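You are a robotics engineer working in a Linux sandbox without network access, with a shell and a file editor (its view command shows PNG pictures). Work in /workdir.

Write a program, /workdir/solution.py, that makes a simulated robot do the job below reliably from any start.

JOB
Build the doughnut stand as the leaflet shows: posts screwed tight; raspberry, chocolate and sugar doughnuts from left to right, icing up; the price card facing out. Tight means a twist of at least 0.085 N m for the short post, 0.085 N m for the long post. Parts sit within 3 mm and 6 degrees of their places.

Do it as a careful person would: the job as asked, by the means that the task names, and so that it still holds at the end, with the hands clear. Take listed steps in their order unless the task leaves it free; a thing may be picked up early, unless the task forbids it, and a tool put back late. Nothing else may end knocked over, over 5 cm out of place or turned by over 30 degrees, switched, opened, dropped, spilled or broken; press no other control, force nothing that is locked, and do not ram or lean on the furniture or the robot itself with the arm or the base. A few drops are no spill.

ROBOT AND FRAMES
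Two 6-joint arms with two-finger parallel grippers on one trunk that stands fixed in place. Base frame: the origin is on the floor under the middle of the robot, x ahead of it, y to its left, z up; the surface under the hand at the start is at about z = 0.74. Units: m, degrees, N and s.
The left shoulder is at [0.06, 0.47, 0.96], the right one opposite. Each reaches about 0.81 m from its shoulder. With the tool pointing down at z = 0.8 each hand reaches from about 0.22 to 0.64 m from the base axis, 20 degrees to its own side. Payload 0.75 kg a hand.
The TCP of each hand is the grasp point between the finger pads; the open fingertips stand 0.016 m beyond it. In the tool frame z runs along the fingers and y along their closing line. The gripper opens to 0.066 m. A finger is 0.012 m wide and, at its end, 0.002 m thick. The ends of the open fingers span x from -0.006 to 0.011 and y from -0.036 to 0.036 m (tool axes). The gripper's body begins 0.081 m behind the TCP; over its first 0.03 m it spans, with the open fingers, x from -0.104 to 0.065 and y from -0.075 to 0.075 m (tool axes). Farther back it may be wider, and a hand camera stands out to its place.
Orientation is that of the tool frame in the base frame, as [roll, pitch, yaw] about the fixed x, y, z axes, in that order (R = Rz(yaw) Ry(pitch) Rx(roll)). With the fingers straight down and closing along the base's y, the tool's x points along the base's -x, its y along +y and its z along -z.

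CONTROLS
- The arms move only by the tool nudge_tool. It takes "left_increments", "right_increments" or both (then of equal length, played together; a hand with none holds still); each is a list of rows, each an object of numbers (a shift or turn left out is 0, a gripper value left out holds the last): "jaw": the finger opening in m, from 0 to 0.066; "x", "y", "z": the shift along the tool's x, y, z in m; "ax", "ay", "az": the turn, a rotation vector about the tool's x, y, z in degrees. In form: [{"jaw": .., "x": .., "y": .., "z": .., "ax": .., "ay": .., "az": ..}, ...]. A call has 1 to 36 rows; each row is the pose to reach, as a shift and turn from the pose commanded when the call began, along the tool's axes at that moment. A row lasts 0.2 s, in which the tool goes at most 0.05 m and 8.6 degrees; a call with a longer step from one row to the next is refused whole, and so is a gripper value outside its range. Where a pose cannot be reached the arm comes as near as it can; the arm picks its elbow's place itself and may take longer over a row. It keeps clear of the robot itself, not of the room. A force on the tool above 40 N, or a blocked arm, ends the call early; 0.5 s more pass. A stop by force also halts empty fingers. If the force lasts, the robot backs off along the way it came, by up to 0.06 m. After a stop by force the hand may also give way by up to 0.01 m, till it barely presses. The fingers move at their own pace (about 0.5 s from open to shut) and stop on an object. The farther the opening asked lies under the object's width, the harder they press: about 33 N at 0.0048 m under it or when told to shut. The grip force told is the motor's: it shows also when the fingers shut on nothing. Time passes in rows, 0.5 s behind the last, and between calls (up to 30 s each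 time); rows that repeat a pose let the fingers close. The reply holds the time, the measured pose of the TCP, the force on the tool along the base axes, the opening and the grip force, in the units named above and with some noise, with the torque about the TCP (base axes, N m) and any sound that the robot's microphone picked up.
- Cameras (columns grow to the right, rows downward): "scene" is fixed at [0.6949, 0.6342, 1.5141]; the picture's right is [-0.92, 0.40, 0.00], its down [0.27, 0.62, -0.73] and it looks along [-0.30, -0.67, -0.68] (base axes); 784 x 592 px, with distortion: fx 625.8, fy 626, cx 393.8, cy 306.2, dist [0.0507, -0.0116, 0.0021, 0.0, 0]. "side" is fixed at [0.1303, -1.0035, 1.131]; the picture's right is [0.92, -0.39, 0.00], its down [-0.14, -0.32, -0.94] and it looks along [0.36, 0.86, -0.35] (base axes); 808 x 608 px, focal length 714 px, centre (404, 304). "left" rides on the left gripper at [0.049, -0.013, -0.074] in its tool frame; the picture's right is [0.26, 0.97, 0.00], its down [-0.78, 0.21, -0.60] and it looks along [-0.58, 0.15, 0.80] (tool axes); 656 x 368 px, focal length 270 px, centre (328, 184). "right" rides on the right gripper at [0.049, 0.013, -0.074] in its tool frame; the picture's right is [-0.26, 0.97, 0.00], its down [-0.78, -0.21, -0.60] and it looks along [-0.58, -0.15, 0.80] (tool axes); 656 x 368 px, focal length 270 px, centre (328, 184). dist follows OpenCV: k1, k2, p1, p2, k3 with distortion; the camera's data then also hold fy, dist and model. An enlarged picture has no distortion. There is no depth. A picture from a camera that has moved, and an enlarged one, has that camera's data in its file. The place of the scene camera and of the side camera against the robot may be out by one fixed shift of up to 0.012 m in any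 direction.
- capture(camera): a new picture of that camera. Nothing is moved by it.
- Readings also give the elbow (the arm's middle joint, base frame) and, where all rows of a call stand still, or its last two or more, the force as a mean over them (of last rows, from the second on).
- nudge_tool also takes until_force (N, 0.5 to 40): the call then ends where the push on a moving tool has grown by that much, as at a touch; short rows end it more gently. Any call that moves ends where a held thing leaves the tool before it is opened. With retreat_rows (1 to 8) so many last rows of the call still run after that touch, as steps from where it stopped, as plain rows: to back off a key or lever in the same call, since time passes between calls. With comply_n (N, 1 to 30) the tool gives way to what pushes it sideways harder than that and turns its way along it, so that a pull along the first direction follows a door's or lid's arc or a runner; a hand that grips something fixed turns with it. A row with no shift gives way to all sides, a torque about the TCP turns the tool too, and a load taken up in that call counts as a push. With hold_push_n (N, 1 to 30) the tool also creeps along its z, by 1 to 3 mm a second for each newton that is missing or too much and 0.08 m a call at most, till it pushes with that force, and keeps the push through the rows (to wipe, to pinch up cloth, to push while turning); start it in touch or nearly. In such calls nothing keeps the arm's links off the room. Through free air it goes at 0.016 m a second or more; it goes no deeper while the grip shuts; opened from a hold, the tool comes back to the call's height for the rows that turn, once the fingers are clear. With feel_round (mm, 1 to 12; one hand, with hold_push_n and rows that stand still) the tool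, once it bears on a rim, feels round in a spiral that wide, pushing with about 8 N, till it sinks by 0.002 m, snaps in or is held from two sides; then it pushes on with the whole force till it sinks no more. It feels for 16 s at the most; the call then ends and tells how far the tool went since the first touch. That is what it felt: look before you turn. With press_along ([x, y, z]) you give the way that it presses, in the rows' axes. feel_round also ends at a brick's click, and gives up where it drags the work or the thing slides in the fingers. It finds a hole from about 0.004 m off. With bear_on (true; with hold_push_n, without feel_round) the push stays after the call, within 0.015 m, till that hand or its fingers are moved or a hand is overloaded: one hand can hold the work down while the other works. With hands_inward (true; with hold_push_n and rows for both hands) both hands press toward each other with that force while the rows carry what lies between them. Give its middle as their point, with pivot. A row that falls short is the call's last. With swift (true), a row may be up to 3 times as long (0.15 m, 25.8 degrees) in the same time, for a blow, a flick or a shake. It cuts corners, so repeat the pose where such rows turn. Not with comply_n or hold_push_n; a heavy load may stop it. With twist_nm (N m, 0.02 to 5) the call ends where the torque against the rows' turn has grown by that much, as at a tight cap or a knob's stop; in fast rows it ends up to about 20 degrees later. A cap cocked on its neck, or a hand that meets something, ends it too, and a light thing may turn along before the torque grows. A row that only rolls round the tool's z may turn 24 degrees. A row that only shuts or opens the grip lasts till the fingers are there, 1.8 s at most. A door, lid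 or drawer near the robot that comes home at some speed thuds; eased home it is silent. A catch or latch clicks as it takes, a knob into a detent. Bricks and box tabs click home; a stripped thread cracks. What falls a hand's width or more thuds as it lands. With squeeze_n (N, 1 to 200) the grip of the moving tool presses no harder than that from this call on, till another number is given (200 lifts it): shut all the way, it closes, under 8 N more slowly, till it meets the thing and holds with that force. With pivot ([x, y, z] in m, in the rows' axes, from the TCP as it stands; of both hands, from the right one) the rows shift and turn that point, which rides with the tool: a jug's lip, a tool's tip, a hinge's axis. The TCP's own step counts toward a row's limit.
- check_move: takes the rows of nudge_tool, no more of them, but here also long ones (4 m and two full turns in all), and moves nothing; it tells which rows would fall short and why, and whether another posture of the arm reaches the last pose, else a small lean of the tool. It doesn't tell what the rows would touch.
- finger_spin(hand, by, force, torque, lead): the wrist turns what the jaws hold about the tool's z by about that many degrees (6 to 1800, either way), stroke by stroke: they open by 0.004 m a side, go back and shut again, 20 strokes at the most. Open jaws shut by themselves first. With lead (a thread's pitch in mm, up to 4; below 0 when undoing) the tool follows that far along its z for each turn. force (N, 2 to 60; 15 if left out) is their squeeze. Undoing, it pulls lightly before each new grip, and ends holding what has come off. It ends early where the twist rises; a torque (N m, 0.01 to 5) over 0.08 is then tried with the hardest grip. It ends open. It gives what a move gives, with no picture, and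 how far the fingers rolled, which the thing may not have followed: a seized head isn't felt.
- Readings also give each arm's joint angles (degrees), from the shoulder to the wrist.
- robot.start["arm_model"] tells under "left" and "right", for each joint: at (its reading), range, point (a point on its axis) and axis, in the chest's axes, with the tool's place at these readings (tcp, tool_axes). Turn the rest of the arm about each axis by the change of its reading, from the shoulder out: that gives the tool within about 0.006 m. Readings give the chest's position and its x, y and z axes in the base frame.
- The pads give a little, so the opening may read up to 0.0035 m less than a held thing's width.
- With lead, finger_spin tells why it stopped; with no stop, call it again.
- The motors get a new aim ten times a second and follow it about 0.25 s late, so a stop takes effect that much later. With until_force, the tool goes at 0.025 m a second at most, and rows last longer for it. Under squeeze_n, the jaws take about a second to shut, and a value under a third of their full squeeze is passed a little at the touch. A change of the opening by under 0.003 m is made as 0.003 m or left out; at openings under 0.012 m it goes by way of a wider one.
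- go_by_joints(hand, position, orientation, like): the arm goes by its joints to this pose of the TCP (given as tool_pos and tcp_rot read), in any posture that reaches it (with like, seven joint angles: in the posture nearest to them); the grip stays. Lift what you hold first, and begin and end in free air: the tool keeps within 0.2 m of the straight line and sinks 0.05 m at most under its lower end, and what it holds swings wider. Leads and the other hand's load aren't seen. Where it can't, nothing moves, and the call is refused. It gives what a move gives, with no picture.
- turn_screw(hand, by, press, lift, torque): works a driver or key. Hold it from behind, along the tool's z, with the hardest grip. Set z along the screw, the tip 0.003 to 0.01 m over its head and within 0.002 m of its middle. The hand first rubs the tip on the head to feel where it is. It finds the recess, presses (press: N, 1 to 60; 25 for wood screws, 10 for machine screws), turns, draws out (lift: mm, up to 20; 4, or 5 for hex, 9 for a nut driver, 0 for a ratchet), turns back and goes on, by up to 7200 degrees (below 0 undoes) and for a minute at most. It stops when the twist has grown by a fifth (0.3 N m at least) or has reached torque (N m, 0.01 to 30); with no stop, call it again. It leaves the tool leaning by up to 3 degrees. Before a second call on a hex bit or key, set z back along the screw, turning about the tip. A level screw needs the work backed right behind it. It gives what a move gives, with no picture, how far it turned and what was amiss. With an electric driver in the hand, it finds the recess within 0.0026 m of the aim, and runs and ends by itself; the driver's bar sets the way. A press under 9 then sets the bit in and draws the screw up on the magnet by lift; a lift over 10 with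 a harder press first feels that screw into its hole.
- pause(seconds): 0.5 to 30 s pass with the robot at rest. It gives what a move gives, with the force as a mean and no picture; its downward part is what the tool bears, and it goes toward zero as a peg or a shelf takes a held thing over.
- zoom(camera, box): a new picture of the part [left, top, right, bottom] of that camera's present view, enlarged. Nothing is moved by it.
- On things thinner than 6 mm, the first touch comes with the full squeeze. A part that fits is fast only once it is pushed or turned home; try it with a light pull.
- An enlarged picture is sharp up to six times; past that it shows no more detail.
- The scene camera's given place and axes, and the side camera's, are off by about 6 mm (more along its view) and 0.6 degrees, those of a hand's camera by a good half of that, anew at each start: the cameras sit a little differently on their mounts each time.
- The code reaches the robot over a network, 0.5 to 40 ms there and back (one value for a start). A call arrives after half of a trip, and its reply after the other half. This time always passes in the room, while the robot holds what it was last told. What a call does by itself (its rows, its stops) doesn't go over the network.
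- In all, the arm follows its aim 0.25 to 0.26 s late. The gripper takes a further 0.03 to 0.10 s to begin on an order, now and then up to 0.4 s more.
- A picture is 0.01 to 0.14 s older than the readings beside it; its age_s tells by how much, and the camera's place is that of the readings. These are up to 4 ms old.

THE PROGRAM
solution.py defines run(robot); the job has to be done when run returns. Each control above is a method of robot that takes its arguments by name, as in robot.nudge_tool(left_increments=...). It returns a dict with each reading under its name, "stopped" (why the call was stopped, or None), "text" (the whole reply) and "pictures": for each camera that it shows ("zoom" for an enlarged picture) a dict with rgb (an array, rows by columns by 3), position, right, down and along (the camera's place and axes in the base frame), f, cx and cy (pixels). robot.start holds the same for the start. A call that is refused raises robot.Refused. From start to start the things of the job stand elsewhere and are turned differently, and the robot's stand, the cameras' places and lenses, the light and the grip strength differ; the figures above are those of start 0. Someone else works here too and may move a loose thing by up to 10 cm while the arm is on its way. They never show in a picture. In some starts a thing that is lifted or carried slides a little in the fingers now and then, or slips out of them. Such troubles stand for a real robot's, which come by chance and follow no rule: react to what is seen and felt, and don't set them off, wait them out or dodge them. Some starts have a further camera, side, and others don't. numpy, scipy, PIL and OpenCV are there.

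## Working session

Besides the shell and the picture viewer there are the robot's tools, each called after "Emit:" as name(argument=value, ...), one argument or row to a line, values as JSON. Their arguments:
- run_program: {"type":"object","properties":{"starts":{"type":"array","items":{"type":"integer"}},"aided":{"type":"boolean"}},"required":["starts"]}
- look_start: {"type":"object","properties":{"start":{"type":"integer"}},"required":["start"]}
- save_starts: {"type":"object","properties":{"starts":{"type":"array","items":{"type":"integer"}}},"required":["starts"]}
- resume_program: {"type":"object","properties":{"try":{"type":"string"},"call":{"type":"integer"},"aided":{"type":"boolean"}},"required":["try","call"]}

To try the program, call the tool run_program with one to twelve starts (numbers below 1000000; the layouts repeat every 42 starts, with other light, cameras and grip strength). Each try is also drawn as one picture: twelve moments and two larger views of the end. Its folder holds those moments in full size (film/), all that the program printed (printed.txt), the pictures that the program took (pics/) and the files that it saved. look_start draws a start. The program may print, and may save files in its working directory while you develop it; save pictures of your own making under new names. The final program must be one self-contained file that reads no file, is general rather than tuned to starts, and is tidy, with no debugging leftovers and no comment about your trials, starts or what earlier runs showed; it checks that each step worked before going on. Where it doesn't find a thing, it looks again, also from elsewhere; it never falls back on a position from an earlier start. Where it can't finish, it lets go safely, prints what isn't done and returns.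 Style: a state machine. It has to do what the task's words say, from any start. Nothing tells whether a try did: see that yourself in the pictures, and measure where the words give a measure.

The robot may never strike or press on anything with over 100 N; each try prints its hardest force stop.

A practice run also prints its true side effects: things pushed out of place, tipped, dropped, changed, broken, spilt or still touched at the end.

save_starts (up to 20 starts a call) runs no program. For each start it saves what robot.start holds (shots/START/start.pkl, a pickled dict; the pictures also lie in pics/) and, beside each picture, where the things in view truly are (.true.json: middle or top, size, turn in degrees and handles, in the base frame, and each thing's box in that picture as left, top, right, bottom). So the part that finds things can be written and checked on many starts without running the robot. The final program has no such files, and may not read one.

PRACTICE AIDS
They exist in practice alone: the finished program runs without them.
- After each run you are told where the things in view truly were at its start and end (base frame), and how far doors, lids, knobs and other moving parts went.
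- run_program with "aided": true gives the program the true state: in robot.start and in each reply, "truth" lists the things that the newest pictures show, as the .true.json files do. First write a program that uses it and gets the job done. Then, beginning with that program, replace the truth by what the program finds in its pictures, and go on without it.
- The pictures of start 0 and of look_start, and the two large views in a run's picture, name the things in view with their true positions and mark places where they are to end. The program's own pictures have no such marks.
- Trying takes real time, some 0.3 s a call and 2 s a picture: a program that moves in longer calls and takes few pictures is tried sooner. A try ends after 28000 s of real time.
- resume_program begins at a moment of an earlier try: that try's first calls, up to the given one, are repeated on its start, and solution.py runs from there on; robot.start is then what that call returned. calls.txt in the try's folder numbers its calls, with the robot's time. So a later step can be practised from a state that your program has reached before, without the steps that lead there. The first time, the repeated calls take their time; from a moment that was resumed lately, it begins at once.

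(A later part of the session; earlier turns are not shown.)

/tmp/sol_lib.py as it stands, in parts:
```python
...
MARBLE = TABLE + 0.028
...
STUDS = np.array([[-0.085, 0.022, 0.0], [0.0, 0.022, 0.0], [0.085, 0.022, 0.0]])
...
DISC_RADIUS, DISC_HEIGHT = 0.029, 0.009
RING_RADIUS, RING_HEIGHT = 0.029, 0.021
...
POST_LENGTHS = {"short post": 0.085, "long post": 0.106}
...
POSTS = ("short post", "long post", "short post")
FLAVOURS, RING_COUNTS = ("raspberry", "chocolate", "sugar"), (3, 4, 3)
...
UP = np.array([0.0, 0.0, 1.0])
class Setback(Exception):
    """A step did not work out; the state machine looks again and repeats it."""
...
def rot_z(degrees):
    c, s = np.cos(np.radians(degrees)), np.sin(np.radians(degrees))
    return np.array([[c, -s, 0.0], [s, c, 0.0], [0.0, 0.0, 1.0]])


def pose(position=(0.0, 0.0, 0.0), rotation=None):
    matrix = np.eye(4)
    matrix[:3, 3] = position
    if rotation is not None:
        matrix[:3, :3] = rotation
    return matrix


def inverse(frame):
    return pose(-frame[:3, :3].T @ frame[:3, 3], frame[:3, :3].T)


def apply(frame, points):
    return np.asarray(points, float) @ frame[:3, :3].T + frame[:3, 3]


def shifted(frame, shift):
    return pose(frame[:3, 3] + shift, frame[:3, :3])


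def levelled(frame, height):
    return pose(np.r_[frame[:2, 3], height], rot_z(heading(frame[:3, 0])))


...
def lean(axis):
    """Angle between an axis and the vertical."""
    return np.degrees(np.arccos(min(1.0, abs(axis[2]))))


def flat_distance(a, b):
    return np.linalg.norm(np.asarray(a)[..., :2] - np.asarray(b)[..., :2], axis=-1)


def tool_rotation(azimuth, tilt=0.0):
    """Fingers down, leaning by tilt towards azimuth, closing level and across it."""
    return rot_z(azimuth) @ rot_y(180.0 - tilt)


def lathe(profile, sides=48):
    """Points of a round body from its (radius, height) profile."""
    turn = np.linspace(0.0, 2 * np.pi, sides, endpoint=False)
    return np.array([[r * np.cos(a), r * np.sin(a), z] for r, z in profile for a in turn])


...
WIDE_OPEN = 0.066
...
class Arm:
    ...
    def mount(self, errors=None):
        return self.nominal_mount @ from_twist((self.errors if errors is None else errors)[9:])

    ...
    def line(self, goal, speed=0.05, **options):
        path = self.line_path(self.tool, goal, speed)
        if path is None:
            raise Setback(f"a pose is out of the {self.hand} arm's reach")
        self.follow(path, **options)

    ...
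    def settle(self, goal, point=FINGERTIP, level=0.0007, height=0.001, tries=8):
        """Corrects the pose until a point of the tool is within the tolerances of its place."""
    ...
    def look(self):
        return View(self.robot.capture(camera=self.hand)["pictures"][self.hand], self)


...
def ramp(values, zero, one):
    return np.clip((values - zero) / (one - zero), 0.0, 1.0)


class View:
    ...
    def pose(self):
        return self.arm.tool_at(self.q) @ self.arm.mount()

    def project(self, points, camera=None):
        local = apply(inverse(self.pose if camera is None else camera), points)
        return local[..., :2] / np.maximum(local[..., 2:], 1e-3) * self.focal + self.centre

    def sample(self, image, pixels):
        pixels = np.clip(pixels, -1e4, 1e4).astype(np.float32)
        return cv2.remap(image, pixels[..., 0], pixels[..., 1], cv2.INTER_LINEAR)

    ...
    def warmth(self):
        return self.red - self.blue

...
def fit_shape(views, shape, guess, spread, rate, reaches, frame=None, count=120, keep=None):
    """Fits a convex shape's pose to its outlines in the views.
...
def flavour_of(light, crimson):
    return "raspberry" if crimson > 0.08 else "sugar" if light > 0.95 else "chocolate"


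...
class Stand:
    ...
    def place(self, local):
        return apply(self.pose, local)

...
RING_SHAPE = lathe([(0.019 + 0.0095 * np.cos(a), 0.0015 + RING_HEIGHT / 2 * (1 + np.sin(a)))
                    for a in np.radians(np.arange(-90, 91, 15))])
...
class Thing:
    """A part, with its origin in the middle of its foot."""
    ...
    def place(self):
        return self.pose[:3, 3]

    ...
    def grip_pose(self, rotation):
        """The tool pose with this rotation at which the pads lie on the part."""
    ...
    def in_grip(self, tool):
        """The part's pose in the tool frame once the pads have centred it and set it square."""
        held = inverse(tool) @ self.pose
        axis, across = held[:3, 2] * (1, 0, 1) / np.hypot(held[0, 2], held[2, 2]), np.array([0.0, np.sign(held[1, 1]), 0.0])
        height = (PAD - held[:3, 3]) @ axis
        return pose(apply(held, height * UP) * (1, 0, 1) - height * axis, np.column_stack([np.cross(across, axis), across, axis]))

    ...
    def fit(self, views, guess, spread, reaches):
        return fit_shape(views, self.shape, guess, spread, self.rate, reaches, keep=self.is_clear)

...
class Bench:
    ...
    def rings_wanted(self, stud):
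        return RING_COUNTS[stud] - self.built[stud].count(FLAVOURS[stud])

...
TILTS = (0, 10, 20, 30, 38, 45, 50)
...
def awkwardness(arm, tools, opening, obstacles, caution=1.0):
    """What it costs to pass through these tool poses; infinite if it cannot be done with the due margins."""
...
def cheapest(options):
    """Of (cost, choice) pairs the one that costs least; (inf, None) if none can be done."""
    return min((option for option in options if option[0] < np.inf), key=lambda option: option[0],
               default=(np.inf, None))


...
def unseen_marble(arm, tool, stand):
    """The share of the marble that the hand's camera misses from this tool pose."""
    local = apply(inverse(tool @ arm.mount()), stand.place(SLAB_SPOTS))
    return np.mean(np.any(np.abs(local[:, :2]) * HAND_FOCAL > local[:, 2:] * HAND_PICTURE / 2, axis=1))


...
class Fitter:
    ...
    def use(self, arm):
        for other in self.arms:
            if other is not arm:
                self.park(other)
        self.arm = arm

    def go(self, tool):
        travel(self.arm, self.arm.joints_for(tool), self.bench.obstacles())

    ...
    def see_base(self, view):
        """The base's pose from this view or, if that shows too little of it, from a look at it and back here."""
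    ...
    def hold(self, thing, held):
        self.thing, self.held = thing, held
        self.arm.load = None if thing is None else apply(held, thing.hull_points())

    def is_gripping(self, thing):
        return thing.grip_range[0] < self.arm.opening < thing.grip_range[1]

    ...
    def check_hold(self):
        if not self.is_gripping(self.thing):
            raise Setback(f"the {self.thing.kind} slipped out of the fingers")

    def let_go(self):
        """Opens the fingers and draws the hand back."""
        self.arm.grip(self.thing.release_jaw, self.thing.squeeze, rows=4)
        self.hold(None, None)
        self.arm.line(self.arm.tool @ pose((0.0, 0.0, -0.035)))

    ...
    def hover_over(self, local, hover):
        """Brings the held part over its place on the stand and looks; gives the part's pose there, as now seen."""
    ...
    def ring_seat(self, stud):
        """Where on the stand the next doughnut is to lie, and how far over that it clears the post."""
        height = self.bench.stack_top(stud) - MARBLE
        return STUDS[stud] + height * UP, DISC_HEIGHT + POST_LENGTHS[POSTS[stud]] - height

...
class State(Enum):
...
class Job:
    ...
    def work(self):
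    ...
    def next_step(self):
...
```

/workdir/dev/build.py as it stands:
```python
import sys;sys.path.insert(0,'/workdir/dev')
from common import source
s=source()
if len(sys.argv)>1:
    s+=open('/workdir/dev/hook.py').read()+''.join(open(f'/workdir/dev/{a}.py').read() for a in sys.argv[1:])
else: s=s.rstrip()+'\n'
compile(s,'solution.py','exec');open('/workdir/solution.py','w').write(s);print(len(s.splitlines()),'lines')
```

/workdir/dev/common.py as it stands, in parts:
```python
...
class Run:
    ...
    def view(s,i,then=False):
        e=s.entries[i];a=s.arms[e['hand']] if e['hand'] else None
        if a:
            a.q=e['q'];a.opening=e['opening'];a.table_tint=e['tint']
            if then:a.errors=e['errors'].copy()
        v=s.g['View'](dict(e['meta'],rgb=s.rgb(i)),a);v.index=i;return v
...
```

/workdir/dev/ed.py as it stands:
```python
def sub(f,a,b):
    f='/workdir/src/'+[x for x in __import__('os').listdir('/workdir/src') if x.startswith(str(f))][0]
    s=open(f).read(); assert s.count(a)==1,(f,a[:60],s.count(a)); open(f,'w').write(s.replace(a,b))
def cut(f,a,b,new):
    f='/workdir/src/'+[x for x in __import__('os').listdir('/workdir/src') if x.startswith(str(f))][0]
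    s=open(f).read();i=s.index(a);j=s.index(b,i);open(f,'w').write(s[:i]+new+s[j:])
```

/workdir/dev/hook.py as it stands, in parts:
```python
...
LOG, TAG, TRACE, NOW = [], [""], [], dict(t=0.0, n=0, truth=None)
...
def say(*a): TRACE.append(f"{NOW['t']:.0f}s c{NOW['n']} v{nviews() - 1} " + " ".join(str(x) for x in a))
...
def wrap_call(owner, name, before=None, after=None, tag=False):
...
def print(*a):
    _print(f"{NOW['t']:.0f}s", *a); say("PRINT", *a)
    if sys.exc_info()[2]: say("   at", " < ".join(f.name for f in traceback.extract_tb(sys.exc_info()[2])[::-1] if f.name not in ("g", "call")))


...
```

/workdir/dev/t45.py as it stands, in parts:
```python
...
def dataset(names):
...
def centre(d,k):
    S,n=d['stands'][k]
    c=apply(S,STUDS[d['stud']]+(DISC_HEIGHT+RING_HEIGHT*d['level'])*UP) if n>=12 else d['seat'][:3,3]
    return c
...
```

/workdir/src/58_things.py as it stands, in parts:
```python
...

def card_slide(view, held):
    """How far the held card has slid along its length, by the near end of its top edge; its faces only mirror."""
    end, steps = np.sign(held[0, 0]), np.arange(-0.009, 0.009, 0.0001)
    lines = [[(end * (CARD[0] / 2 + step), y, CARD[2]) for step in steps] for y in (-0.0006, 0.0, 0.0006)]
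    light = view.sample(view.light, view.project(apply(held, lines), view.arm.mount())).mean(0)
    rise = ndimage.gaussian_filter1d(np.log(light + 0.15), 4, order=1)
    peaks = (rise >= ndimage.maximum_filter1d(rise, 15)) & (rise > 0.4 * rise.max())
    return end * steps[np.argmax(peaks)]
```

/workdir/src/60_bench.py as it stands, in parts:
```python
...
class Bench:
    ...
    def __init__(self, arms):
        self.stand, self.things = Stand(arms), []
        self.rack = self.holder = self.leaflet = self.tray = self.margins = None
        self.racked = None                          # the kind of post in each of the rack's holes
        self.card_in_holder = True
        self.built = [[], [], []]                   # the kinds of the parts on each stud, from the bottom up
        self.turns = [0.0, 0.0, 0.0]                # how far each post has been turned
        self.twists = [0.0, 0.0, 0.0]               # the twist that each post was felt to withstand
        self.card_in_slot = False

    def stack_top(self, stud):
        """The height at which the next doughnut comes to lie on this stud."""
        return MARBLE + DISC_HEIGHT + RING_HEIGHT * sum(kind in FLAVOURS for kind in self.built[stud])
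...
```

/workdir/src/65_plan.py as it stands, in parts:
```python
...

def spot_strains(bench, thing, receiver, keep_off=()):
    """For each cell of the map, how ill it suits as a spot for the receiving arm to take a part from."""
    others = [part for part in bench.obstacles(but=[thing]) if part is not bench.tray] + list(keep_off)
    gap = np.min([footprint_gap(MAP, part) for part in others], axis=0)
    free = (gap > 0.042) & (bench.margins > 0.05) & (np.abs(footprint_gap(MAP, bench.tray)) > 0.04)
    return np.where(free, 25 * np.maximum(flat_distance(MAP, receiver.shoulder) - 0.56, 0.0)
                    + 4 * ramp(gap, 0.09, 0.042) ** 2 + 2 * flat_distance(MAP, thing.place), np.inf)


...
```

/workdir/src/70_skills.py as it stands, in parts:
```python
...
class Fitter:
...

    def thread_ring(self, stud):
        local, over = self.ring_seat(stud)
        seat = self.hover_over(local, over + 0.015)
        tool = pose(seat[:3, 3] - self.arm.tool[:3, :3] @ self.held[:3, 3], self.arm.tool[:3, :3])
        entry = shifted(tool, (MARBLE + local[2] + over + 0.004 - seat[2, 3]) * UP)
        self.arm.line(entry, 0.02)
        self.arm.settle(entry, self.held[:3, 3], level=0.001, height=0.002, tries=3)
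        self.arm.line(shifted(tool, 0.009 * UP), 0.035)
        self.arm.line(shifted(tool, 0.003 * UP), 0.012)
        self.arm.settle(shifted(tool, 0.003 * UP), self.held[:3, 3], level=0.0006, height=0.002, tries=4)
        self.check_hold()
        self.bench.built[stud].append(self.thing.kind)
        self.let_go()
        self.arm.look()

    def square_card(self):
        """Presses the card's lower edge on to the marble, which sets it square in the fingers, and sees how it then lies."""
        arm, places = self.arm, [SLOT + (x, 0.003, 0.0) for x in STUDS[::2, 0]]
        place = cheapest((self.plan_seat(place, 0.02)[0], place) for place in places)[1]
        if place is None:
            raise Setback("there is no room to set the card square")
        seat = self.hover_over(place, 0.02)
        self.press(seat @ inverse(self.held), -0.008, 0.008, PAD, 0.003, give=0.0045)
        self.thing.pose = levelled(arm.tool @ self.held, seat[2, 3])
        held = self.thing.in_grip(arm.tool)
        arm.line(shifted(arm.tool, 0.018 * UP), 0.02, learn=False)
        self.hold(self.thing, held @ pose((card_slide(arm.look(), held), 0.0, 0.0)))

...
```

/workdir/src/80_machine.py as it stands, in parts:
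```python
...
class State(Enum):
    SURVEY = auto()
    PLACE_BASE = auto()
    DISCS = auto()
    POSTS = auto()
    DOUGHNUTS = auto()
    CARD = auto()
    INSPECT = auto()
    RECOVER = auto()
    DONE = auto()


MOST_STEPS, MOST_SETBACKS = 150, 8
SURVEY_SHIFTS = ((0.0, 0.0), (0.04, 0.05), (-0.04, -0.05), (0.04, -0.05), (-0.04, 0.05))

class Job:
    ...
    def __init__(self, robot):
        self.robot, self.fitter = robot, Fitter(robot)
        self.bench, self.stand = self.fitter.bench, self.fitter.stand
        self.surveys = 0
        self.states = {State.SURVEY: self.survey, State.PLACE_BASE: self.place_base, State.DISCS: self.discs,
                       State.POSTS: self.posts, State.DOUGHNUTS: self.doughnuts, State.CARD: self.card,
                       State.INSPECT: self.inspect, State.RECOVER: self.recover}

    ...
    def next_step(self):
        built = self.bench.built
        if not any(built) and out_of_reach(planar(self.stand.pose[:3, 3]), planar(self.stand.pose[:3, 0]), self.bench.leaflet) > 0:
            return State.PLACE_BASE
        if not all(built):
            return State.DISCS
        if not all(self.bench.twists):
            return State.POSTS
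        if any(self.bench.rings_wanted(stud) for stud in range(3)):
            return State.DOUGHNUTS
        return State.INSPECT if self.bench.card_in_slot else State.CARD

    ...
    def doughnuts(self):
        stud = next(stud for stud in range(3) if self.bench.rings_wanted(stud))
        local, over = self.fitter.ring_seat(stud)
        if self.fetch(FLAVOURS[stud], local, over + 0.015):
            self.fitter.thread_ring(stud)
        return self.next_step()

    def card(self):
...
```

```bash
cd /workdir/dev && cat > t50.py <<'E'
from t45 import *
D=dataset(sys.argv[1:]);D=[d for d in D if 'D' in d['views']]
def rate_b(view):
    cream=ramp(view.warmth,0.04,0.10)*(1-view.ground)
    return 1-view.ground, np.maximum(view.ground,1-cream)*ramp(view.light,0.3,0.5)
def marble_rate(view):
    m=(view.white>.9)&(view.open>0);w=np.median(view.warmth[m]) if m.any() else 0
    cream=ramp(view.warmth-w,0.04,0.09)
    return 1-view.ground,np.maximum(view.ground,1-cream)
for label,rate,reaches in(('ring',rate_ring,(0.006,0.002)),('ring3',rate_ring,(0.006,0.003)),('ring6',rate_ring,(0.006,)),('b',rate_b,(0.006,0.003)),('marble',marble_rate,(0.006,0.003)),('marble2',marble_rate,(0.006,0.002))):
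    E=[]
    for d in D:
        v=d['views']['D'];c=centre(d,'D')
        f,s=fit_shape([v],RING_SHAPE,pose(c),(0.004,0.004,0.01,.01,.01,.01),rate,reaches)
        a=np.radians(d['yaw']);e=((f[:2,3]-c[:2])-d['true'])*1e3
        E.append([*e,(f[2,3]-c[2])*1e3,s,FLAVOURS.index(d['kind']),e@[np.cos(a),np.sin(a)],e@[-np.sin(a),np.cos(a)]])
    E=np.array(E)
    print(label,'rms %.2f max %.2f'%(np.sqrt((E[:,:2]**2).sum(1).mean()),np.hypot(E[:,0],E[:,1]).max()))
    for j in range(3):
        e=E[E[:,4]==j];print('   ',FLAVOURS[j][:4],'rms %.2f'%np.sqrt((e[:,:2]**2).sum(1).mean()),'z %.1f %.1f..%.1f'%(e[:,2].mean(),e[:,2].min(),e[:,2].max()),'s %.2f min %.2f'%(e[:,3].mean(),e[:,3].min()),'own',e[:,5:].mean(0))
E
python3 t50.py 035_start16 035_start26
```

```text
ring rms 1.00 max 1.55
    rasp rms 1.12 z 1.7 1.1..2.1 s 0.83 min 0.78 own [0.95 0.14]
    choc rms 0.96 z 2.3 1.4..2.9 s 0.68 min 0.62 own [-0.08 -0.65]
    suga rms 0.94 z -1.6 -2.1..-1.2 s 0.89 min 0.85 own [-0.76 -0.12]
ring3 rms 1.00 max 1.58
    rasp rms 1.15 z 1.5 1.0..2.0 s 0.92 min 0.87 own [0.98 0.14]
    choc rms 0.95 z 2.4 1.7..3.0 s 0.90 min 0.86 own [-0.12 -0.61]
    suga rms 0.91 z -1.7 -2.5..-1.2 s 0.94 min 0.88 own [-0.7  -0.17]
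ring6 rms 0.98 max 1.56
    rasp rms 1.14 z 1.4 0.8..2.2 s 0.94 min 0.86 own [0.97 0.11]
    choc rms 0.89 z 2.6 2.1..3.2 s 0.99 min 0.97 own [-0.19 -0.55]
    suga rms 0.91 z -1.4 -2.0..-0.6 s 0.88 min 0.82 own [-0.75 -0.19]
b rms 1.02 max 1.83
    rasp rms 1.10 z 2.7 2.4..3.3 s 0.93 min 0.86 own [0.9  0.02]
    choc rms 1.02 z 3.1 2.1..4.8 s 0.90 min 0.86 own [-0.21 -0.62]
    suga rms 0.93 z -1.5 -2.5..-0.4 s 0.93 min 0.88 own [-0.69 -0.14]
marble rms 0.99 max 1.53
    rasp rms 1.10 z 2.0 1.2..2.5 s 0.94 min 0.90 own [0.92 0.05]
    choc rms 0.94 z 2.7 2.1..4.2 s 0.90 min 0.87 own [-0.17 -0.59]
    suga rms 0.92 z -1.7 -2.2..-1.1 s 0.95 min 0.88 own [-0.72 -0.17]
marble2 rms 0.99 max 1.53
    rasp rms 1.08 z 2.0 1.2..2.5 s 0.86 min 0.82 own [0.9  0.09]
    choc rms 0.95 z 2.4 1.8..3.0 s 0.68 min 0.61 own [-0.09 -0.61]
    suga rms 0.94 z -1.7 -2.6..-1.1 s 0.89 min 0.85 own [-0.73 -0.12]
```

```bash
cd /workdir/dev && cat > t51.py <<'E'
from t45 import *
D=dataset(sys.argv[1:]);D=[d for d in D if 'D' in d['views']]
for d in D:
    v=d['views']['D'];c=centre(d,'D');px=v.project(c+lathe([(r,0.019) for r in(0.014,0.018,0.022)],36))[None]
    zs=[]
    for k in(-1,1):
        f,s=fit_shape([v],RING_SHAPE,pose(c+k*.021*UP),(0.004,0.004,0.02,.01,.01,.01),rate_ring,(0.007,0.003));zs+=[(f[2,3]-c[2])*1e3,s]
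    print(d['kind'][:4],d['level'],np.array([v.sample(getattr(v,n),px).mean() for n in('light','crimson','warm','dark','warmth')]),np.array(zs))
E
python3 t51.py 035_start16 035_start26; sed -n '/^def spot_block/,/^def spot_round/p' ../src/45_*
```

```text
rasp 0 [0.79 0.33 0.99 0.   0.51] [0.99 0.94 1.34 0.93]
rasp 1 [0.77 0.35 1.   0.   0.54] [0.94 0.95 1.11 0.93]
rasp 2 [0.77 0.41 0.99 0.   0.54] [1.82 0.92 1.83 0.94]
choc 0 [0.44 0.   1.   0.01 0.67] [2.11 0.89 2.28 0.9 ]
choc 1 [0.55 0.   1.   0.01 0.66] [1.78 0.86 1.88 0.86]
choc 2 [0.55 0.   0.99 0.01 0.66] [1.73 0.93 1.89 0.93]
choc 3 [0.53 0.   1.   0.01 0.66] [2.59 0.9  2.47 0.92]
suga 0 [1.2  0.   0.99 0.   0.31] [-2.62  0.98 -1.    0.88]
suga 1 [1.19 0.   0.99 0.   0.31] [-1.86  0.93 21.97  0.68]
suga 2 [1.26 0.   0.98 0.   0.3 ] [-1.48  0.88 10.22  0.72]
rasp 0 [0.9  0.34 0.99 0.   0.49] [1.79 0.94 1.86 0.95]
rasp 1 [0.9  0.37 0.94 0.   0.49] [1.16 0.92 1.27 0.93]
rasp 2 [0.85 0.39 0.95 0.   0.52] [ 1.87  0.85 10.67  0.65]
choc 0 [0.46 0.   1.   0.   0.68] [2.66 0.86 2.84 0.88]
choc 1 [0.63 0.   1.   0.   0.66] [2.87 0.86 2.98 0.86]
choc 2 [0.54 0.   1.   0.   0.69] [2.91 0.88 3.03 0.83]
choc 3 [0.58 0.   1.   0.   0.71] [2.53 0.94 2.45 0.94]
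suga 0 [1.2  0.   0.98 0.   0.31] [-1.59  1.   -1.65  1.  ]
suga 1 [1.21 0.   0.99 0.   0.31] [-1.99  0.96 10.13  0.74]
suga 2 [1.24 0.   0.99 0.   0.31] [-1.29  0.93 10.29  0.67]
def spot_block(atlas, size, inside, allowed):
    """Pose on the table of a block of this size whose top has the given rating, and a score of the match."""
    ground, best = atlas.layer("ground", TABLE + size[2]), (None, 0.0)
    for yaw in range(-180, 0, 4):
        half = size[0] / 2 + 0.04
        score = correlate(inside, box_kernel(size, yaw, half)) * correlate(ground, border_kernel(size, yaw, half))
        place, score = peak_of(score * allowed)
        if score > best[1]:
            best = (pose(np.r_[place, TABLE], rot_z(yaw)), score)
    return best


def spot_leaflet(atlas):
    """The middle of the leaflet's foot, with x pointing behind it."""
    paper, table = 1 - atlas.layer("ground", TABLE), atlas.layer("table", TABLE)
    size, best = np.array([0.09, LEAFLET[0] - 0.01]), (None, -1.0)
    for yaw in range(-21, 22, 3):
        behind = correlate(paper, box_kernel(size, yaw, 0.26, (size[0] / 2, 0.0)))
        ahead = correlate(table, box_kernel((0.016, size[1]), yaw, 0.26, (-0.008, 0.0)))
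        beside = sum(correlate(table, box_kernel((0.02, 0.02), yaw, 0.26, (0.01, side * (size[1] / 2 + 0.012))))
                     for side in (-1, 1))
        place, score = peak_of(behind ** 2 * (ahead + 0.2 * beside) * (np.abs(MAP[..., 1]) < 0.4) * (MAP[..., 0] < 0.84))
        if score > best[1]:
            best = (pose(np.r_[place, TABLE], rot_z(yaw)), score)
    return best[0]


def largest_patch(layer):
    """The places of the largest connected part of a layer."""
    labels, count = ndimage.label(layer > 0.5)
    return MAP[labels == 1 + np.argmax(np.bincount(labels.ravel())[1:])] if count else MAP[:0, 0]


def spot_tray(atlas):
    places = largest_patch(atlas.layer("tray", TRAY))
    if len(places) < 200:
        raise Setback("the tray is not in sight")
    centre, size, yaw = cv2.minAreaRect(places.astype(np.float32))
    return prism(centre, (TABLE + TRAY) / 2, np.array(size) / 2 + CELL / 2, yaw=yaw)


def table_margins(atlas):
    """For each cell of the map, how far it lies inside the table's edges."""
    places = largest_patch(ndimage.grey_closing(atlas.layer("ground", TABLE), 3))
    cells = np.rint((places - MAP[0, 0]) / CELL).astype(np.int32)[:, ::-1]
    top = cv2.fillConvexPoly(np.zeros(MAP.shape[:2], np.uint8), cv2.convexHull(cells), 1)
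    return CELL * (ndimage.distance_transform_edt(top) - ndimage.distance_transform_edt(1 - top))


def spot_round_things(atlas, allowed, floor=TRAY - 0.002, backdrop="ground"):
```

```bash
cd /workdir/dev && cat > e.py <<'E'
from ed import *
sub(58,'''def card_slide(view, held):''','''def top_ring(view, foot, counts):
    """Seen from straight above a stack with this foot: how many doughnuts it has, and the top one, if there is one."""
    fits = [fit_shape([view], RING_SHAPE, shifted(foot, RING_HEIGHT * (count - 1) * UP), (0.004, 0.004, 0.02, 0.01, 0.01, 0.01),
                      rate_ring, (0.007, 0.003)) for count in counts]
    found, support = max(fits, key=lambda fit: fit[1])
    icing = view.project(apply(found, lathe([(radius, 0.019) for radius in (0.014, 0.018, 0.022)], 36)))[None]
    light, crimson, warm = (view.sample(rating, icing).mean() for rating in (view.light, view.crimson, view.warm))
    if warm < 0.6:
        return 0, None
    if support < 0.55:
        raise Setback("the doughnut on the post does not show clearly")
    return max(1, round((found[2, 3] - foot[2, 3]) / RING_HEIGHT) + 1), Thing(flavour_of(light, crimson), found)


def card_slide(view, held):''')
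sub(60,'''        self.card_in_slot = False

''','''        self.card_in_slot = False
        self.unchecked = None                       # the stud whose stack has changed since it was last seen

''')
sub(65,'''def spot_strains(''','''def plan_overhead(arms, bench, eye, working):
    """The arm and the tool pose that bring a camera to this place, looking down; best the arm that is at work."""
    obstacles = bench.obstacles()

    def option(arm, rotation):
        tool = pose(eye - rotation @ arm.mount()[:3, 3], rotation)
        cost = awkwardness(arm, [tool], WIDE_OPEN, obstacles) + 3 * unseen_marble(arm, tool, bench.stand)
        return cost + 4 * (arm is not working), (arm, tool)

    return cheapest(option(arm, tool_rotation(azimuth, tilt))
                    for arm in arms for azimuth in range(0, 360, 15) for tilt in (-17, -24, -31))[1]


def plan_regrip(arms, bench, ring, working):
    """The arm and the tool pose with which a doughnut on its post can be gripped, if need be by its upper part."""
    obstacles = bench.obstacles(under=ring.place)

    def option(arm, rotation, rise):
        grip = shifted(ring.grip_pose(rotation), rise * UP)
        tools = [grip, shifted(grip, 0.02 * UP), shifted(grip, 0.05 * UP), grip @ pose((0.0, 0.0, -0.04))]
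        cost = awkwardness(arm, tools, WIDE_OPEN, obstacles, 0.6) + 3 * unseen_marble(arm, tools[-1], bench.stand)
        return cost + lean(rotation[:, 2]) / 15 + rise / 0.004 + 2 * (arm is not working), (arm, grip)

    return cheapest(option(arm, tool_rotation(azimuth, tilt), rise) for arm in arms for tilt in TILTS
                    for azimuth in range(0, 360, 15) for rise in (0.001, 0.005))[1]


def spot_strains(''')
cut(70,'''    def thread_ring(self, stud):''','''    def square_card''','''    def lay_ring(self, stud, place):
        """Lets the held doughnut go a little over this place, centred as well as the arm can."""
        rotation = self.arm.tool[:3, :3]
        tool = pose(place + 0.003 * UP - rotation @ self.held[:3, 3], rotation)
        self.arm.line(tool, 0.012)
        self.arm.settle(tool, self.held[:3, 3], level=0.0006, height=0.002, tries=6)
        self.check_hold()
        self.bench.built[stud].append(self.thing.kind)
        self.let_go()

    def thread_ring(self, stud):
        local, over = self.ring_seat(stud)
        seat = self.hover_over(local, over + 0.015)
        tool = pose(seat[:3, 3] - self.arm.tool[:3, :3] @ self.held[:3, 3], self.arm.tool[:3, :3])
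        entry = shifted(tool, (MARBLE + local[2] + over + 0.004 - seat[2, 3]) * UP)
        self.arm.line(entry, 0.02)
        self.arm.settle(entry, self.held[:3, 3], level=0.001, height=0.002, tries=3)
        self.arm.line(shifted(tool, 0.009 * UP), 0.035)
        self.lay_ring(stud, seat[:3, 3])

    def read_stack(self, stud):
        """Counts the doughnuts on a post from straight above; gives the top one, with its pose on the stand."""
        built = self.bench.built[stud]
        eye = self.stand.place(STUDS[stud] + (DISC_HEIGHT + POST_LENGTHS[POSTS[stud]] + 0.105) * UP)
        plan = plan_overhead(self.arms, self.bench, eye, self.arm)
        if plan is None:
            raise Setback("no hand can look down the post")
        self.use(plan[0])
        self.arm.jaw = WIDE_OPEN
        self.go(plan[1])
        view = self.arm.look()
        base, known = self.see_base(view), len(built) - 2
        count, ring = top_ring(view, base @ pose(STUDS[stud] + DISC_HEIGHT * UP), range(max(1, known - 1), known + 2))
        built[2:] = [FLAVOURS[stud]] * count
        if ring is not None:
            ring.pose = levelled(inverse(base) @ ring.pose, DISC_HEIGHT + RING_HEIGHT * (count - 1))
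        return ring

    def retake_ring(self, stud, ring):
        """Grips the top doughnut of a stack, given its pose on the stand; gives the base's pose as seen from there."""
        built, local = self.bench.built[stud], ring.pose
        ring.pose = self.stand.pose @ local
        built.pop()
        plan = plan_regrip(self.arms, self.bench, ring, self.arm)
        built.append(ring.kind)
        if plan is None:
            return None
        arm, grip = plan
        self.use(arm)
        self.go(grip @ pose((0.0, 0.0, -0.04)))
        base = self.see_base(arm.look())
        grip, ring.pose = shifted(grip, apply(base, local[:3, 3]) - ring.place), base @ local
        arm.line(grip @ pose((0.0, 0.0, -0.008)), 0.03)
        arm.line(grip, 0.01)
        arm.settle(grip, level=0.001, height=0.0015, tries=4)
        arm.grip(0.0, ring.squeeze, rows=9)
        if not self.is_gripping(ring):
            raise Setback("the fingers missed the doughnut on its post")
        built.pop()
        self.hold(ring, ring.in_grip(arm.tool))
        return base

''')
sub(80,'''    DOUGHNUTS = auto()
''','''    DOUGHNUTS = auto()
    CENTRE = auto()
''')
sub(80,'''State.DOUGHNUTS: self.doughnuts, State.CARD: self.card,
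                       State.INSPECT''','''State.DOUGHNUTS: self.doughnuts, State.CENTRE: self.centre,
                       State.CARD: self.card, State.INSPECT''')
sub(80,'''        if any(self.bench.rings_wanted(stud)''','''        if self.bench.unchecked is not None and self.fitter.thing is None:
            return State.CENTRE
        if any(self.bench.rings_wanted(stud)''')
sub(80,'''            self.fitter.thread_ring(stud)
        return self.next_step()
''','''            self.bench.unchecked = stud
            self.fitter.thread_ring(stud)
        return self.next_step()

    def centre(self):
        """Looks at the doughnut that went on last, and shifts it till it lies round its post's middle."""
        fitter, stud = self.fitter, self.bench.unchecked
        for tolerance in RING_TOLERANCES:
            ring = fitter.read_stack(stud)
            offset = 0.0 if ring is None else flat_distance(ring.place, STUDS[stud])
            if offset <= tolerance:
                break
            middle = STUDS[stud] + ring.place[2] * UP
            base = fitter.retake_ring(stud, ring)
            if base is None:
                break
            fitter.lay_ring(stud, apply(base, middle))
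        self.bench.unchecked = None
        return self.next_step()
''')
sub(80,'''SURVEY_SHIFTS =''','''RING_TOLERANCES = (0.0014, 0.0016, 0.0019, 0.0022, np.inf)
SURVEY_SHIFTS =''')
E
python3 e.py && cat >> hook.py <<'E'


def _stack(r, f, stud):
    t = None
    if r is not None and NOW["truth"]:
        p = f.stand.place(r.place) + 0.0105 * UP
        c = [x for x in NOW["truth"] if "dough" in x["name"] and np.linalg.norm(np.array(x["centre"]) - p) < 0.013]
        refs = [x["centre"][:2] for x in NOW["truth"] if ("disc" in x["name"] or "post" in x["name"]) and flat_distance(x["centre"], p) < 0.013]
        refs += [apply(pose(np.r_[x["centre"][:2], 0], rot_z(x["yaw"])), STUDS[stud])[:2] for x in NOW["truth"] if "base" in x["name"]]
        if c and refs: t = (np.array(c[0]["centre"][:2]) - np.mean(refs, 0)) * 1e3
    say("   stack", stud, len(f.bench.built[stud]) - 2, r and r.kind, r and (f.stand.pose[:3, :3] @ (r.place - STUDS[stud]))[:2] * 1e3, "true", t)
wrap_call(Fitter, "read_stack", tag=True, after=_stack)
wrap_call(Fitter, "retake_ring", tag=True, after=lambda r, f, *a: say("   retaken", r is not None, f.arm.hand, "tilt %.0f" % lean(f.arm.tool[:3, 2]), f.arm.opening))
E
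cd .. && python3 dev/build.py none
```

```text
2462 lines
```

Emit:
run_program(
  starts=[14,17,24,25,27,29],
  aided=true,
)

```text
start 14: the program ran to its end; ended at 1296 s after 886 calls; force stops 0; side effects: none; picture: runs/036_start14/film.png
truly, at the start (base frame, m): marble stand base middle [0.51, 0.04, 0.762], turned -80.0 degrees; price card middle [0.332, 0.248, 0.775], turned -79.0 degrees; slate disc middle [0.692, 0.286, 0.744], turned 6.0 degrees; mini raspberry doughnut middle [0.485, -0.258, 0.756], turned 86.0 degrees; mini raspberry doughnut middle [0.672, -0.258, 0.756], turned 92.0 degrees; mini raspberry doughnut middle [0.446, -0.504, 0.75], turned 103.0 degrees; slate disc middle [0.456, 0.349, 0.744], turned -122.0 degrees; mini chocolate doughnut middle [0.4, -0.252, 0.756], turned -73.0 degrees; mini chocolate doughnut middle [0.576, -0.179, 0.756], turned -6.0 degrees; mini chocolate doughnut middle [0.563, -0.349, 0.756], turned 61.0 degrees; mini chocolate doughnut middle [0.491, -0.173, 0.756], turned 128.0 degrees; slate disc middle [0.646, 0.132, 0.744], turned -99.0 degrees; mini sugar doughnut middle [0.479, -0.343, 0.756], turned -165.0 degrees; mini sugar doughnut middle [0.667, -0.405, 0.755], turned 96.0 degrees; mini sugar doughnut middle [0.57, -0.264, 0.756], turned -31.0 degrees; short post middle [0.598, 0.325, 0.79], turned -93.0 degrees
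truly, at the end (base frame, m): marble stand base middle [0.39, 0.047, 0.762], turned -97.0 degrees; price card middle [0.332, 0.248, 0.775], turned -79.0 degrees; slate disc middle [0.402, -0.04, 0.772], turned -162.0 degrees; mini raspberry doughnut middle [0.485, -0.258, 0.756], turned 86.0 degrees; mini raspberry doughnut middle [0.672, -0.258, 0.756], turned 92.0 degrees; mini raspberry doughnut middle [0.446, -0.504, 0.75], turned 103.0 degrees; slate disc middle [0.422, 0.129, 0.772], turned -170.0 degrees; mini chocolate doughnut middle [0.4, -0.252, 0.756], turned -73.0 degrees; mini chocolate doughnut middle [0.576, -0.179, 0.756], turned -6.0 degrees; mini chocolate doughnut middle [0.563, -0.349, 0.756], turned 61.0 degrees; mini chocolate doughnut middle [0.491, -0.173, 0.756], turned 128.0 degrees; slate disc middle [0.411, 0.044, 0.772], turned 3.0 degrees; mini sugar doughnut middle [0.479, -0.343, 0.756], turned -165.0 degrees; mini sugar doughnut middle [0.667, -0.405, 0.755], turned 96.0 degrees; mini sugar doughnut middle [0.57, -0.264, 0.756], turned -31.0 degrees; short post middle [0.422, 0.129, 0.819], turned -152.0 degrees
815s Setback in POSTS: there is no room to fit the short post
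825s Setback in POSTS: there is no room to fit the short post
898s Setback in POSTS: a short post is not where it was
965s Setback in POSTS: a short post is not where it was
1029s Setback in POSTS: a short post is not where it was
1096s Setback in POSTS: a short post is not where it was
1160s Setback in POSTS: a short post is not where it was
1225s Setback in POSTS: a short post is not where it was
1290s Setback in POSTS: a short post is not where it was
calls 886 t 1295.7 views 222 cpu 51 MB 431

start 17: the program ran to its end; ended at 1519 s after 1007 calls; force stops 0; side effects: none; picture: runs/036_start17/film.png
truly, at the start (base frame, m): marble stand base middle [0.419, 0.044, 0.762], turned -81.0 degrees; price card middle [0.305, 0.318, 0.775], turned -77.0 degrees; slate disc middle [0.469, 0.344, 0.744], turned -114.0 degrees; mini raspberry doughnut middle [0.403, -0.322, 0.756], turned 102.0 degrees; mini raspberry doughnut middle [0.606, -0.285, 0.756], turned 12.0 degrees; mini raspberry doughnut middle [0.315, -0.452, 0.756], turned 67.0 degrees; slate disc middle [0.599, 0.484, 0.744], turned 54.0 degrees; mini chocolate doughnut middle [0.32, -0.34, 0.756], turned -57.0 degrees; mini chocolate doughnut middle [0.469, -0.222, 0.756], turned 10.0 degrees; mini chocolate doughnut middle [0.503, -0.388, 0.756], turned 77.0 degrees; mini chocolate doughnut middle [0.386, -0.239, 0.756], turned 144.0 degrees; slate disc middle [0.562, 0.06, 0.744], turned -94.0 degrees; mini sugar doughnut middle [0.42, -0.406, 0.756], turned -149.0 degrees; mini sugar doughnut middle [0.635, -0.366, 0.755], turned 12.0 degrees; mini sugar doughnut middle [0.486, -0.305, 0.756], turned -15.0 degrees; short post middle [0.597, 0.312, 0.79], turned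 -84.0 degrees
truly, at the end (base frame, m): marble stand base middle [0.397, 0.031, 0.762], turned -84.0 degrees; price card middle [0.349, 0.026, 0.791], turned -84.0 degrees; slate disc middle [0.418, 0.033, 0.772], turned -118.0 degrees; mini raspberry doughnut middle [0.409, 0.117, 0.787], turned 88.0 degrees; mini raspberry doughnut middle [0.411, 0.118, 0.829], turned 39.0 degrees; mini raspberry doughnut middle [0.41, 0.118, 0.808], turned 85.0 degrees; slate disc middle [0.411, 0.117, 0.772], turned 11.0 degrees; mini chocolate doughnut middle [0.418, 0.034, 0.85], turned -152.0 degrees; mini chocolate doughnut middle [0.419, 0.034, 0.808], turned 88.0 degrees; mini chocolate doughnut middle [0.417, 0.035, 0.787], turned 102.0 degrees; mini chocolate doughnut middle [0.419, 0.034, 0.829], turned 129.0 degrees; slate disc middle [0.426, -0.052, 0.772], turned -142.0 degrees; mini sugar doughnut middle [0.427, -0.051, 0.787], turned -52.0 degrees; mini sugar doughnut middle [0.427, -0.05, 0.829], turned 57.0 degrees; mini sugar doughnut middle [0.427, -0.051, 0.808], turned 31.0 degrees; short post middle [0.41, 0.117, 0.819], turned -100.0 degrees
285s Setback in DISCS: a disc is not where it was
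calls 1007 t 1519.0 views 175 cpu 60 MB 428

start 24: the program ran to its end; ended at 1510 s after 989 calls; force stops 0; side effects: none; picture: runs/036_start24/film.png
truly, at the start (base frame, m): marble stand base middle [0.383, 0.05, 0.762], turned 116.0 degrees; price card middle [0.326, 0.277, 0.775], turned -103.0 degrees; slate disc middle [0.465, 0.483, 0.744], turned -141.0 degrees; mini raspberry doughnut middle [0.404, -0.283, 0.756], turned 90.0 degrees; mini raspberry doughnut middle [0.612, -0.27, 0.756], turned -4.0 degrees; mini raspberry doughnut middle [0.313, -0.423, 0.754], turned 44.0 degrees; slate disc middle [0.57, 0.126, 0.744], turned -152.0 degrees; mini chocolate doughnut middle [0.319, -0.283, 0.756], turned -69.0 degrees; mini chocolate doughnut middle [0.506, -0.198, 0.756], turned -161.0 degrees; mini chocolate doughnut middle [0.489, -0.368, 0.756], turned 65.0 degrees; mini chocolate doughnut middle [0.404, -0.198, 0.756], turned 132.0 degrees; slate disc middle [0.709, 0.328, 0.744], turned 0.0 degrees; mini sugar doughnut middle [0.406, -0.402, 0.756], turned 81.0 degrees; mini sugar doughnut middle [0.606, -0.388, 0.756], turned 79.0 degrees; mini sugar doughnut middle [0.489, -0.283, 0.756], turned -27.0 degrees; short post middle [0.463, 0.328, 0.79], turned -63.0 degrees
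truly, at the end (base frame, m): marble stand base middle [0.383, 0.05, 0.762], turned 116.0 degrees; price card middle [0.426, 0.072, 0.791], turned 116.0 degrees; slate disc middle [0.402, -0.036, 0.772], turned 164.0 degrees; mini raspberry doughnut middle [0.401, -0.036, 0.787], turned 106.0 degrees; mini raspberry doughnut middle [0.4, -0.036, 0.829], turned 25.0 degrees; mini raspberry doughnut middle [0.401, -0.036, 0.808], turned 62.0 degrees; slate disc middle [0.364, 0.04, 0.772], turned -127.0 degrees; mini chocolate doughnut middle [0.364, 0.042, 0.85], turned -3.0 degrees; mini chocolate doughnut middle [0.364, 0.039, 0.808], turned -126.0 degrees; mini chocolate doughnut middle [0.363, 0.04, 0.829], turned 102.0 degrees; mini chocolate doughnut middle [0.363, 0.041, 0.787], turned 161.0 degrees; slate disc middle [0.326, 0.116, 0.772], turned -65.0 degrees; mini sugar doughnut middle [0.325, 0.117, 0.808], turned 167.0 degrees; mini sugar doughnut middle [0.326, 0.117, 0.829], turned 164.0 degrees; mini sugar doughnut middle [0.326, 0.117, 0.787], turned 49.0 degrees; short post middle [0.401, -0.036, 0.819], turned -117.0 degrees
1314s Setback in CARD: there is no room to fit the card
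1340s Setback in CARD: there is no room to fit the card
1366s Setback in CARD: there is no room to fit the card
1392s Setback in CARD: there is no room to fit the card
1418s Setback in CARD: there is no room to fit the card
1444s Setback in CARD: there is no room to fit the card
calls 989 t 1509.6 views 176 cpu 62 MB 428

start 25: the program ran to its end; ended at 1412 s after 921 calls; force stops 0; side effects: none; picture: runs/036_start25/film.png
truly, at the start (base frame, m): marble stand base middle [0.409, 0.037, 0.762], turned 143.0 degrees; price card middle [0.322, 0.369, 0.775], turned -103.0 degrees; slate disc middle [0.424, 0.354, 0.744], turned 107.0 degrees; mini raspberry doughnut middle [0.388, -0.277, 0.756], turned 89.0 degrees; mini raspberry doughnut middle [0.558, -0.281, 0.756], turned 156.0 degrees; mini raspberry doughnut middle [0.293, -0.382, 0.756], turned 169.0 degrees; slate disc middle [0.647, 0.064, 0.744], turned -173.0 degrees; mini chocolate doughnut middle [0.303, -0.275, 0.756], turned -70.0 degrees; mini chocolate doughnut middle [0.475, -0.194, 0.756], turned -3.0 degrees; mini chocolate doughnut middle [0.471, -0.364, 0.756], turned 64.0 degrees; mini chocolate doughnut middle [0.39, -0.192, 0.756], turned 131.0 degrees; slate disc middle [0.299, 0.235, 0.744], turned -133.0 degrees; mini sugar doughnut middle [0.386, -0.362, 0.756], turned -162.0 degrees; mini sugar doughnut middle [0.658, -0.354, 0.75], turned -174.0 degrees; mini sugar doughnut middle [0.473, -0.279, 0.756], turned -28.0 degrees; short post middle [0.612, 0.321, 0.79], turned -122.0 degrees
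truly, at the end (base frame, m): marble stand base middle [0.376, 0.035, 0.762], turned 130.0 degrees; price card middle [0.413, 0.065, 0.791], turned 130.0 degrees; slate disc middle [0.359, 0.021, 0.772], turned 146.0 degrees; mini raspberry doughnut middle [0.414, -0.045, 0.829], turned 106.0 degrees; mini raspberry doughnut middle [0.415, -0.043, 0.808], turned -145.0 degrees; mini raspberry doughnut middle [0.414, -0.045, 0.787], turned -142.0 degrees; slate disc middle [0.305, 0.087, 0.772], turned -155.0 degrees; mini chocolate doughnut middle [0.361, 0.02, 0.85], turned -48.0 degrees; mini chocolate doughnut middle [0.359, 0.021, 0.808], turned 46.0 degrees; mini chocolate doughnut middle [0.359, 0.021, 0.829], turned 104.0 degrees; mini chocolate doughnut middle [0.358, 0.021, 0.787], turned 170.0 degrees; slate disc middle [0.414, -0.044, 0.772], turned -135.0 degrees; mini sugar doughnut middle [0.306, 0.087, 0.829], turned -74.0 degrees; mini sugar doughnut middle [0.304, 0.086, 0.787], turned -174.0 degrees; mini sugar doughnut middle [0.304, 0.088, 0.808], turned 51.0 degrees; short post middle [0.305, 0.086, 0.819], turned 178.0 degrees
calls 921 t 1412.3 views 149 cpu 58 MB 425

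start 27: the program ran to its end; ended at 895 s after 605 calls; force stops 0; side effects: none; picture: runs/036_start27/film.png
truly, at the start (base frame, m): marble stand base middle [0.438, -0.009, 0.762], turned 83.0 degrees; price card middle [0.486, 0.347, 0.775], turned -89.0 degrees; slate disc middle [0.515, 0.236, 0.744], turned 157.0 degrees; mini raspberry doughnut middle [0.494, -0.318, 0.756], turned 91.0 degrees; mini raspberry doughnut middle [0.664, -0.313, 0.756], turned 158.0 degrees; mini raspberry doughnut middle [0.398, -0.412, 0.756], turned 146.0 degrees; slate disc middle [0.742, 0.254, 0.744], turned 103.0 degrees; mini chocolate doughnut middle [0.395, -0.29, 0.756], turned 131.0 degrees; mini chocolate doughnut middle [0.577, -0.231, 0.756], turned -1.0 degrees; mini chocolate doughnut middle [0.581, -0.4, 0.756], turned 66.0 degrees; mini chocolate doughnut middle [0.492, -0.233, 0.756], turned 133.0 degrees; slate disc middle [0.592, 0.06, 0.744], turned -6.0 degrees; mini sugar doughnut middle [0.496, -0.403, 0.756], turned -160.0 degrees; mini sugar doughnut middle [0.571, -0.504, 0.75], turned -55.0 degrees; mini sugar doughnut middle [0.579, -0.316, 0.756], turned -26.0 degrees; short post middle [0.64, 0.306, 0.79], turned -90.0 degrees
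truly, at the end (base frame, m): marble stand base middle [0.408, 0.076, 0.762], turned 91.0 degrees; price card middle [0.486, 0.347, 0.775], turned -89.0 degrees; slate disc middle [0.388, -0.009, 0.772], turned 177.0 degrees; mini raspberry doughnut middle [0.494, -0.318, 0.756], turned 91.0 degrees; mini raspberry doughnut middle [0.664, -0.313, 0.756], turned 158.0 degrees; mini raspberry doughnut middle [0.398, -0.412, 0.756], turned 146.0 degrees; slate disc middle [0.742, 0.254, 0.744], turned 103.0 degrees; mini chocolate doughnut middle [0.395, -0.29, 0.756], turned 131.0 degrees; mini chocolate doughnut middle [0.577, -0.231, 0.756], turned -1.0 degrees; mini chocolate doughnut middle [0.581, -0.4, 0.756], turned 66.0 degrees; mini chocolate doughnut middle [0.492, -0.233, 0.756], turned 133.0 degrees; slate disc middle [0.385, 0.076, 0.772], turned -85.0 degrees; mini sugar doughnut middle [0.496, -0.403, 0.756], turned -160.0 degrees; mini sugar doughnut middle [0.571, -0.504, 0.75], turned -55.0 degrees; mini sugar doughnut middle [0.579, -0.316, 0.756], turned -26.0 degrees; short post middle [0.52, 0.475, 0.782], turned -70.0 degrees
390s Setback in DISCS: no disc can be brought to the stand
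450s Setback in DISCS: no disc can be brought to the stand
512s Setback in DISCS: no disc can be brought to the stand
575s Setback in DISCS: no disc can be brought to the stand
637s Setback in DISCS: no disc can be brought to the stand
700s Setback in DISCS: no disc can be brought to the stand
762s Setback in DISCS: no disc can be brought to the stand
824s Setback in DISCS: no disc can be brought to the stand
888s Setback in DISCS: no disc can be brought to the stand
calls 605 t 895.2 views 217 cpu 49 MB 426

start 29: the program ran to its end; ended at 1908 s after 1220 calls; force stops 0; side effects: none; picture: runs/036_start29/film.png
truly, at the start (base frame, m): marble stand base middle [0.492, 0.099, 0.762], turned -84.0 degrees; price card middle [0.363, 0.382, 0.775], turned -82.0 degrees; slate disc middle [0.654, 0.242, 0.744], turned 149.0 degrees; mini raspberry doughnut middle [0.47, -0.266, 0.756], turned 105.0 degrees; mini raspberry doughnut middle [0.634, -0.222, 0.756], turned 172.0 degrees; mini raspberry doughnut middle [0.413, -0.419, 0.755], turned -21.0 degrees; slate disc middle [0.342, 0.252, 0.744], turned 98.0 degrees; mini chocolate doughnut middle [0.389, -0.332, 0.756], turned -2.0 degrees; mini chocolate doughnut middle [0.543, -0.158, 0.756], turned 13.0 degrees; mini chocolate doughnut middle [0.574, -0.326, 0.756], turned 80.0 degrees; mini chocolate doughnut middle [0.448, -0.184, 0.756], turned 147.0 degrees; slate disc middle [0.409, 0.474, 0.744], turned 97.0 degrees; mini sugar doughnut middle [0.492, -0.348, 0.756], turned -146.0 degrees; mini sugar doughnut middle [0.693, -0.316, 0.756], turned 85.0 degrees; mini sugar doughnut middle [0.552, -0.244, 0.756], turned -12.0 degrees; short post middle [0.538, 0.429,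 0.79], turned -119.0 degrees
truly, at the end (base frame, m): marble stand base middle [0.458, 0.174, 0.762], turned -88.0 degrees; price card middle [0.41, 0.172, 0.791], turned -88.0 degrees; slate disc middle [0.482, 0.09, 0.772], turned -170.0 degrees; mini raspberry doughnut middle [0.477, 0.26, 0.787], turned 46.0 degrees; mini raspberry doughnut middle [0.477, 0.26, 0.808], turned -127.0 degrees; mini raspberry doughnut middle [0.477, 0.259, 0.829], turned 47.0 degrees; slate disc middle [0.48, 0.174, 0.772], turned 90.0 degrees; mini chocolate doughnut middle [0.479, 0.176, 0.808], turned 59.0 degrees; mini chocolate doughnut middle [0.48, 0.175, 0.85], turned 55.0 degrees; mini chocolate doughnut middle [0.479, 0.175, 0.829], turned 142.0 degrees; mini chocolate doughnut middle [0.481, 0.174, 0.787], turned -168.0 degrees; slate disc middle [0.477, 0.259, 0.772], turned 48.0 degrees; mini sugar doughnut middle [0.483, 0.091, 0.808], turned 36.0 degrees; mini sugar doughnut middle [0.483, 0.089, 0.829], turned -86.0 degrees; mini sugar doughnut middle [0.482, 0.089, 0.787], turned 160.0 degrees; short post middle [0.482, 0.09, 0.819], turned -67.0 degrees
1766s Setback in CARD: no card can be brought to the stand
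calls 1220 t 1907.7 views 200 cpu 73 MB 424
```

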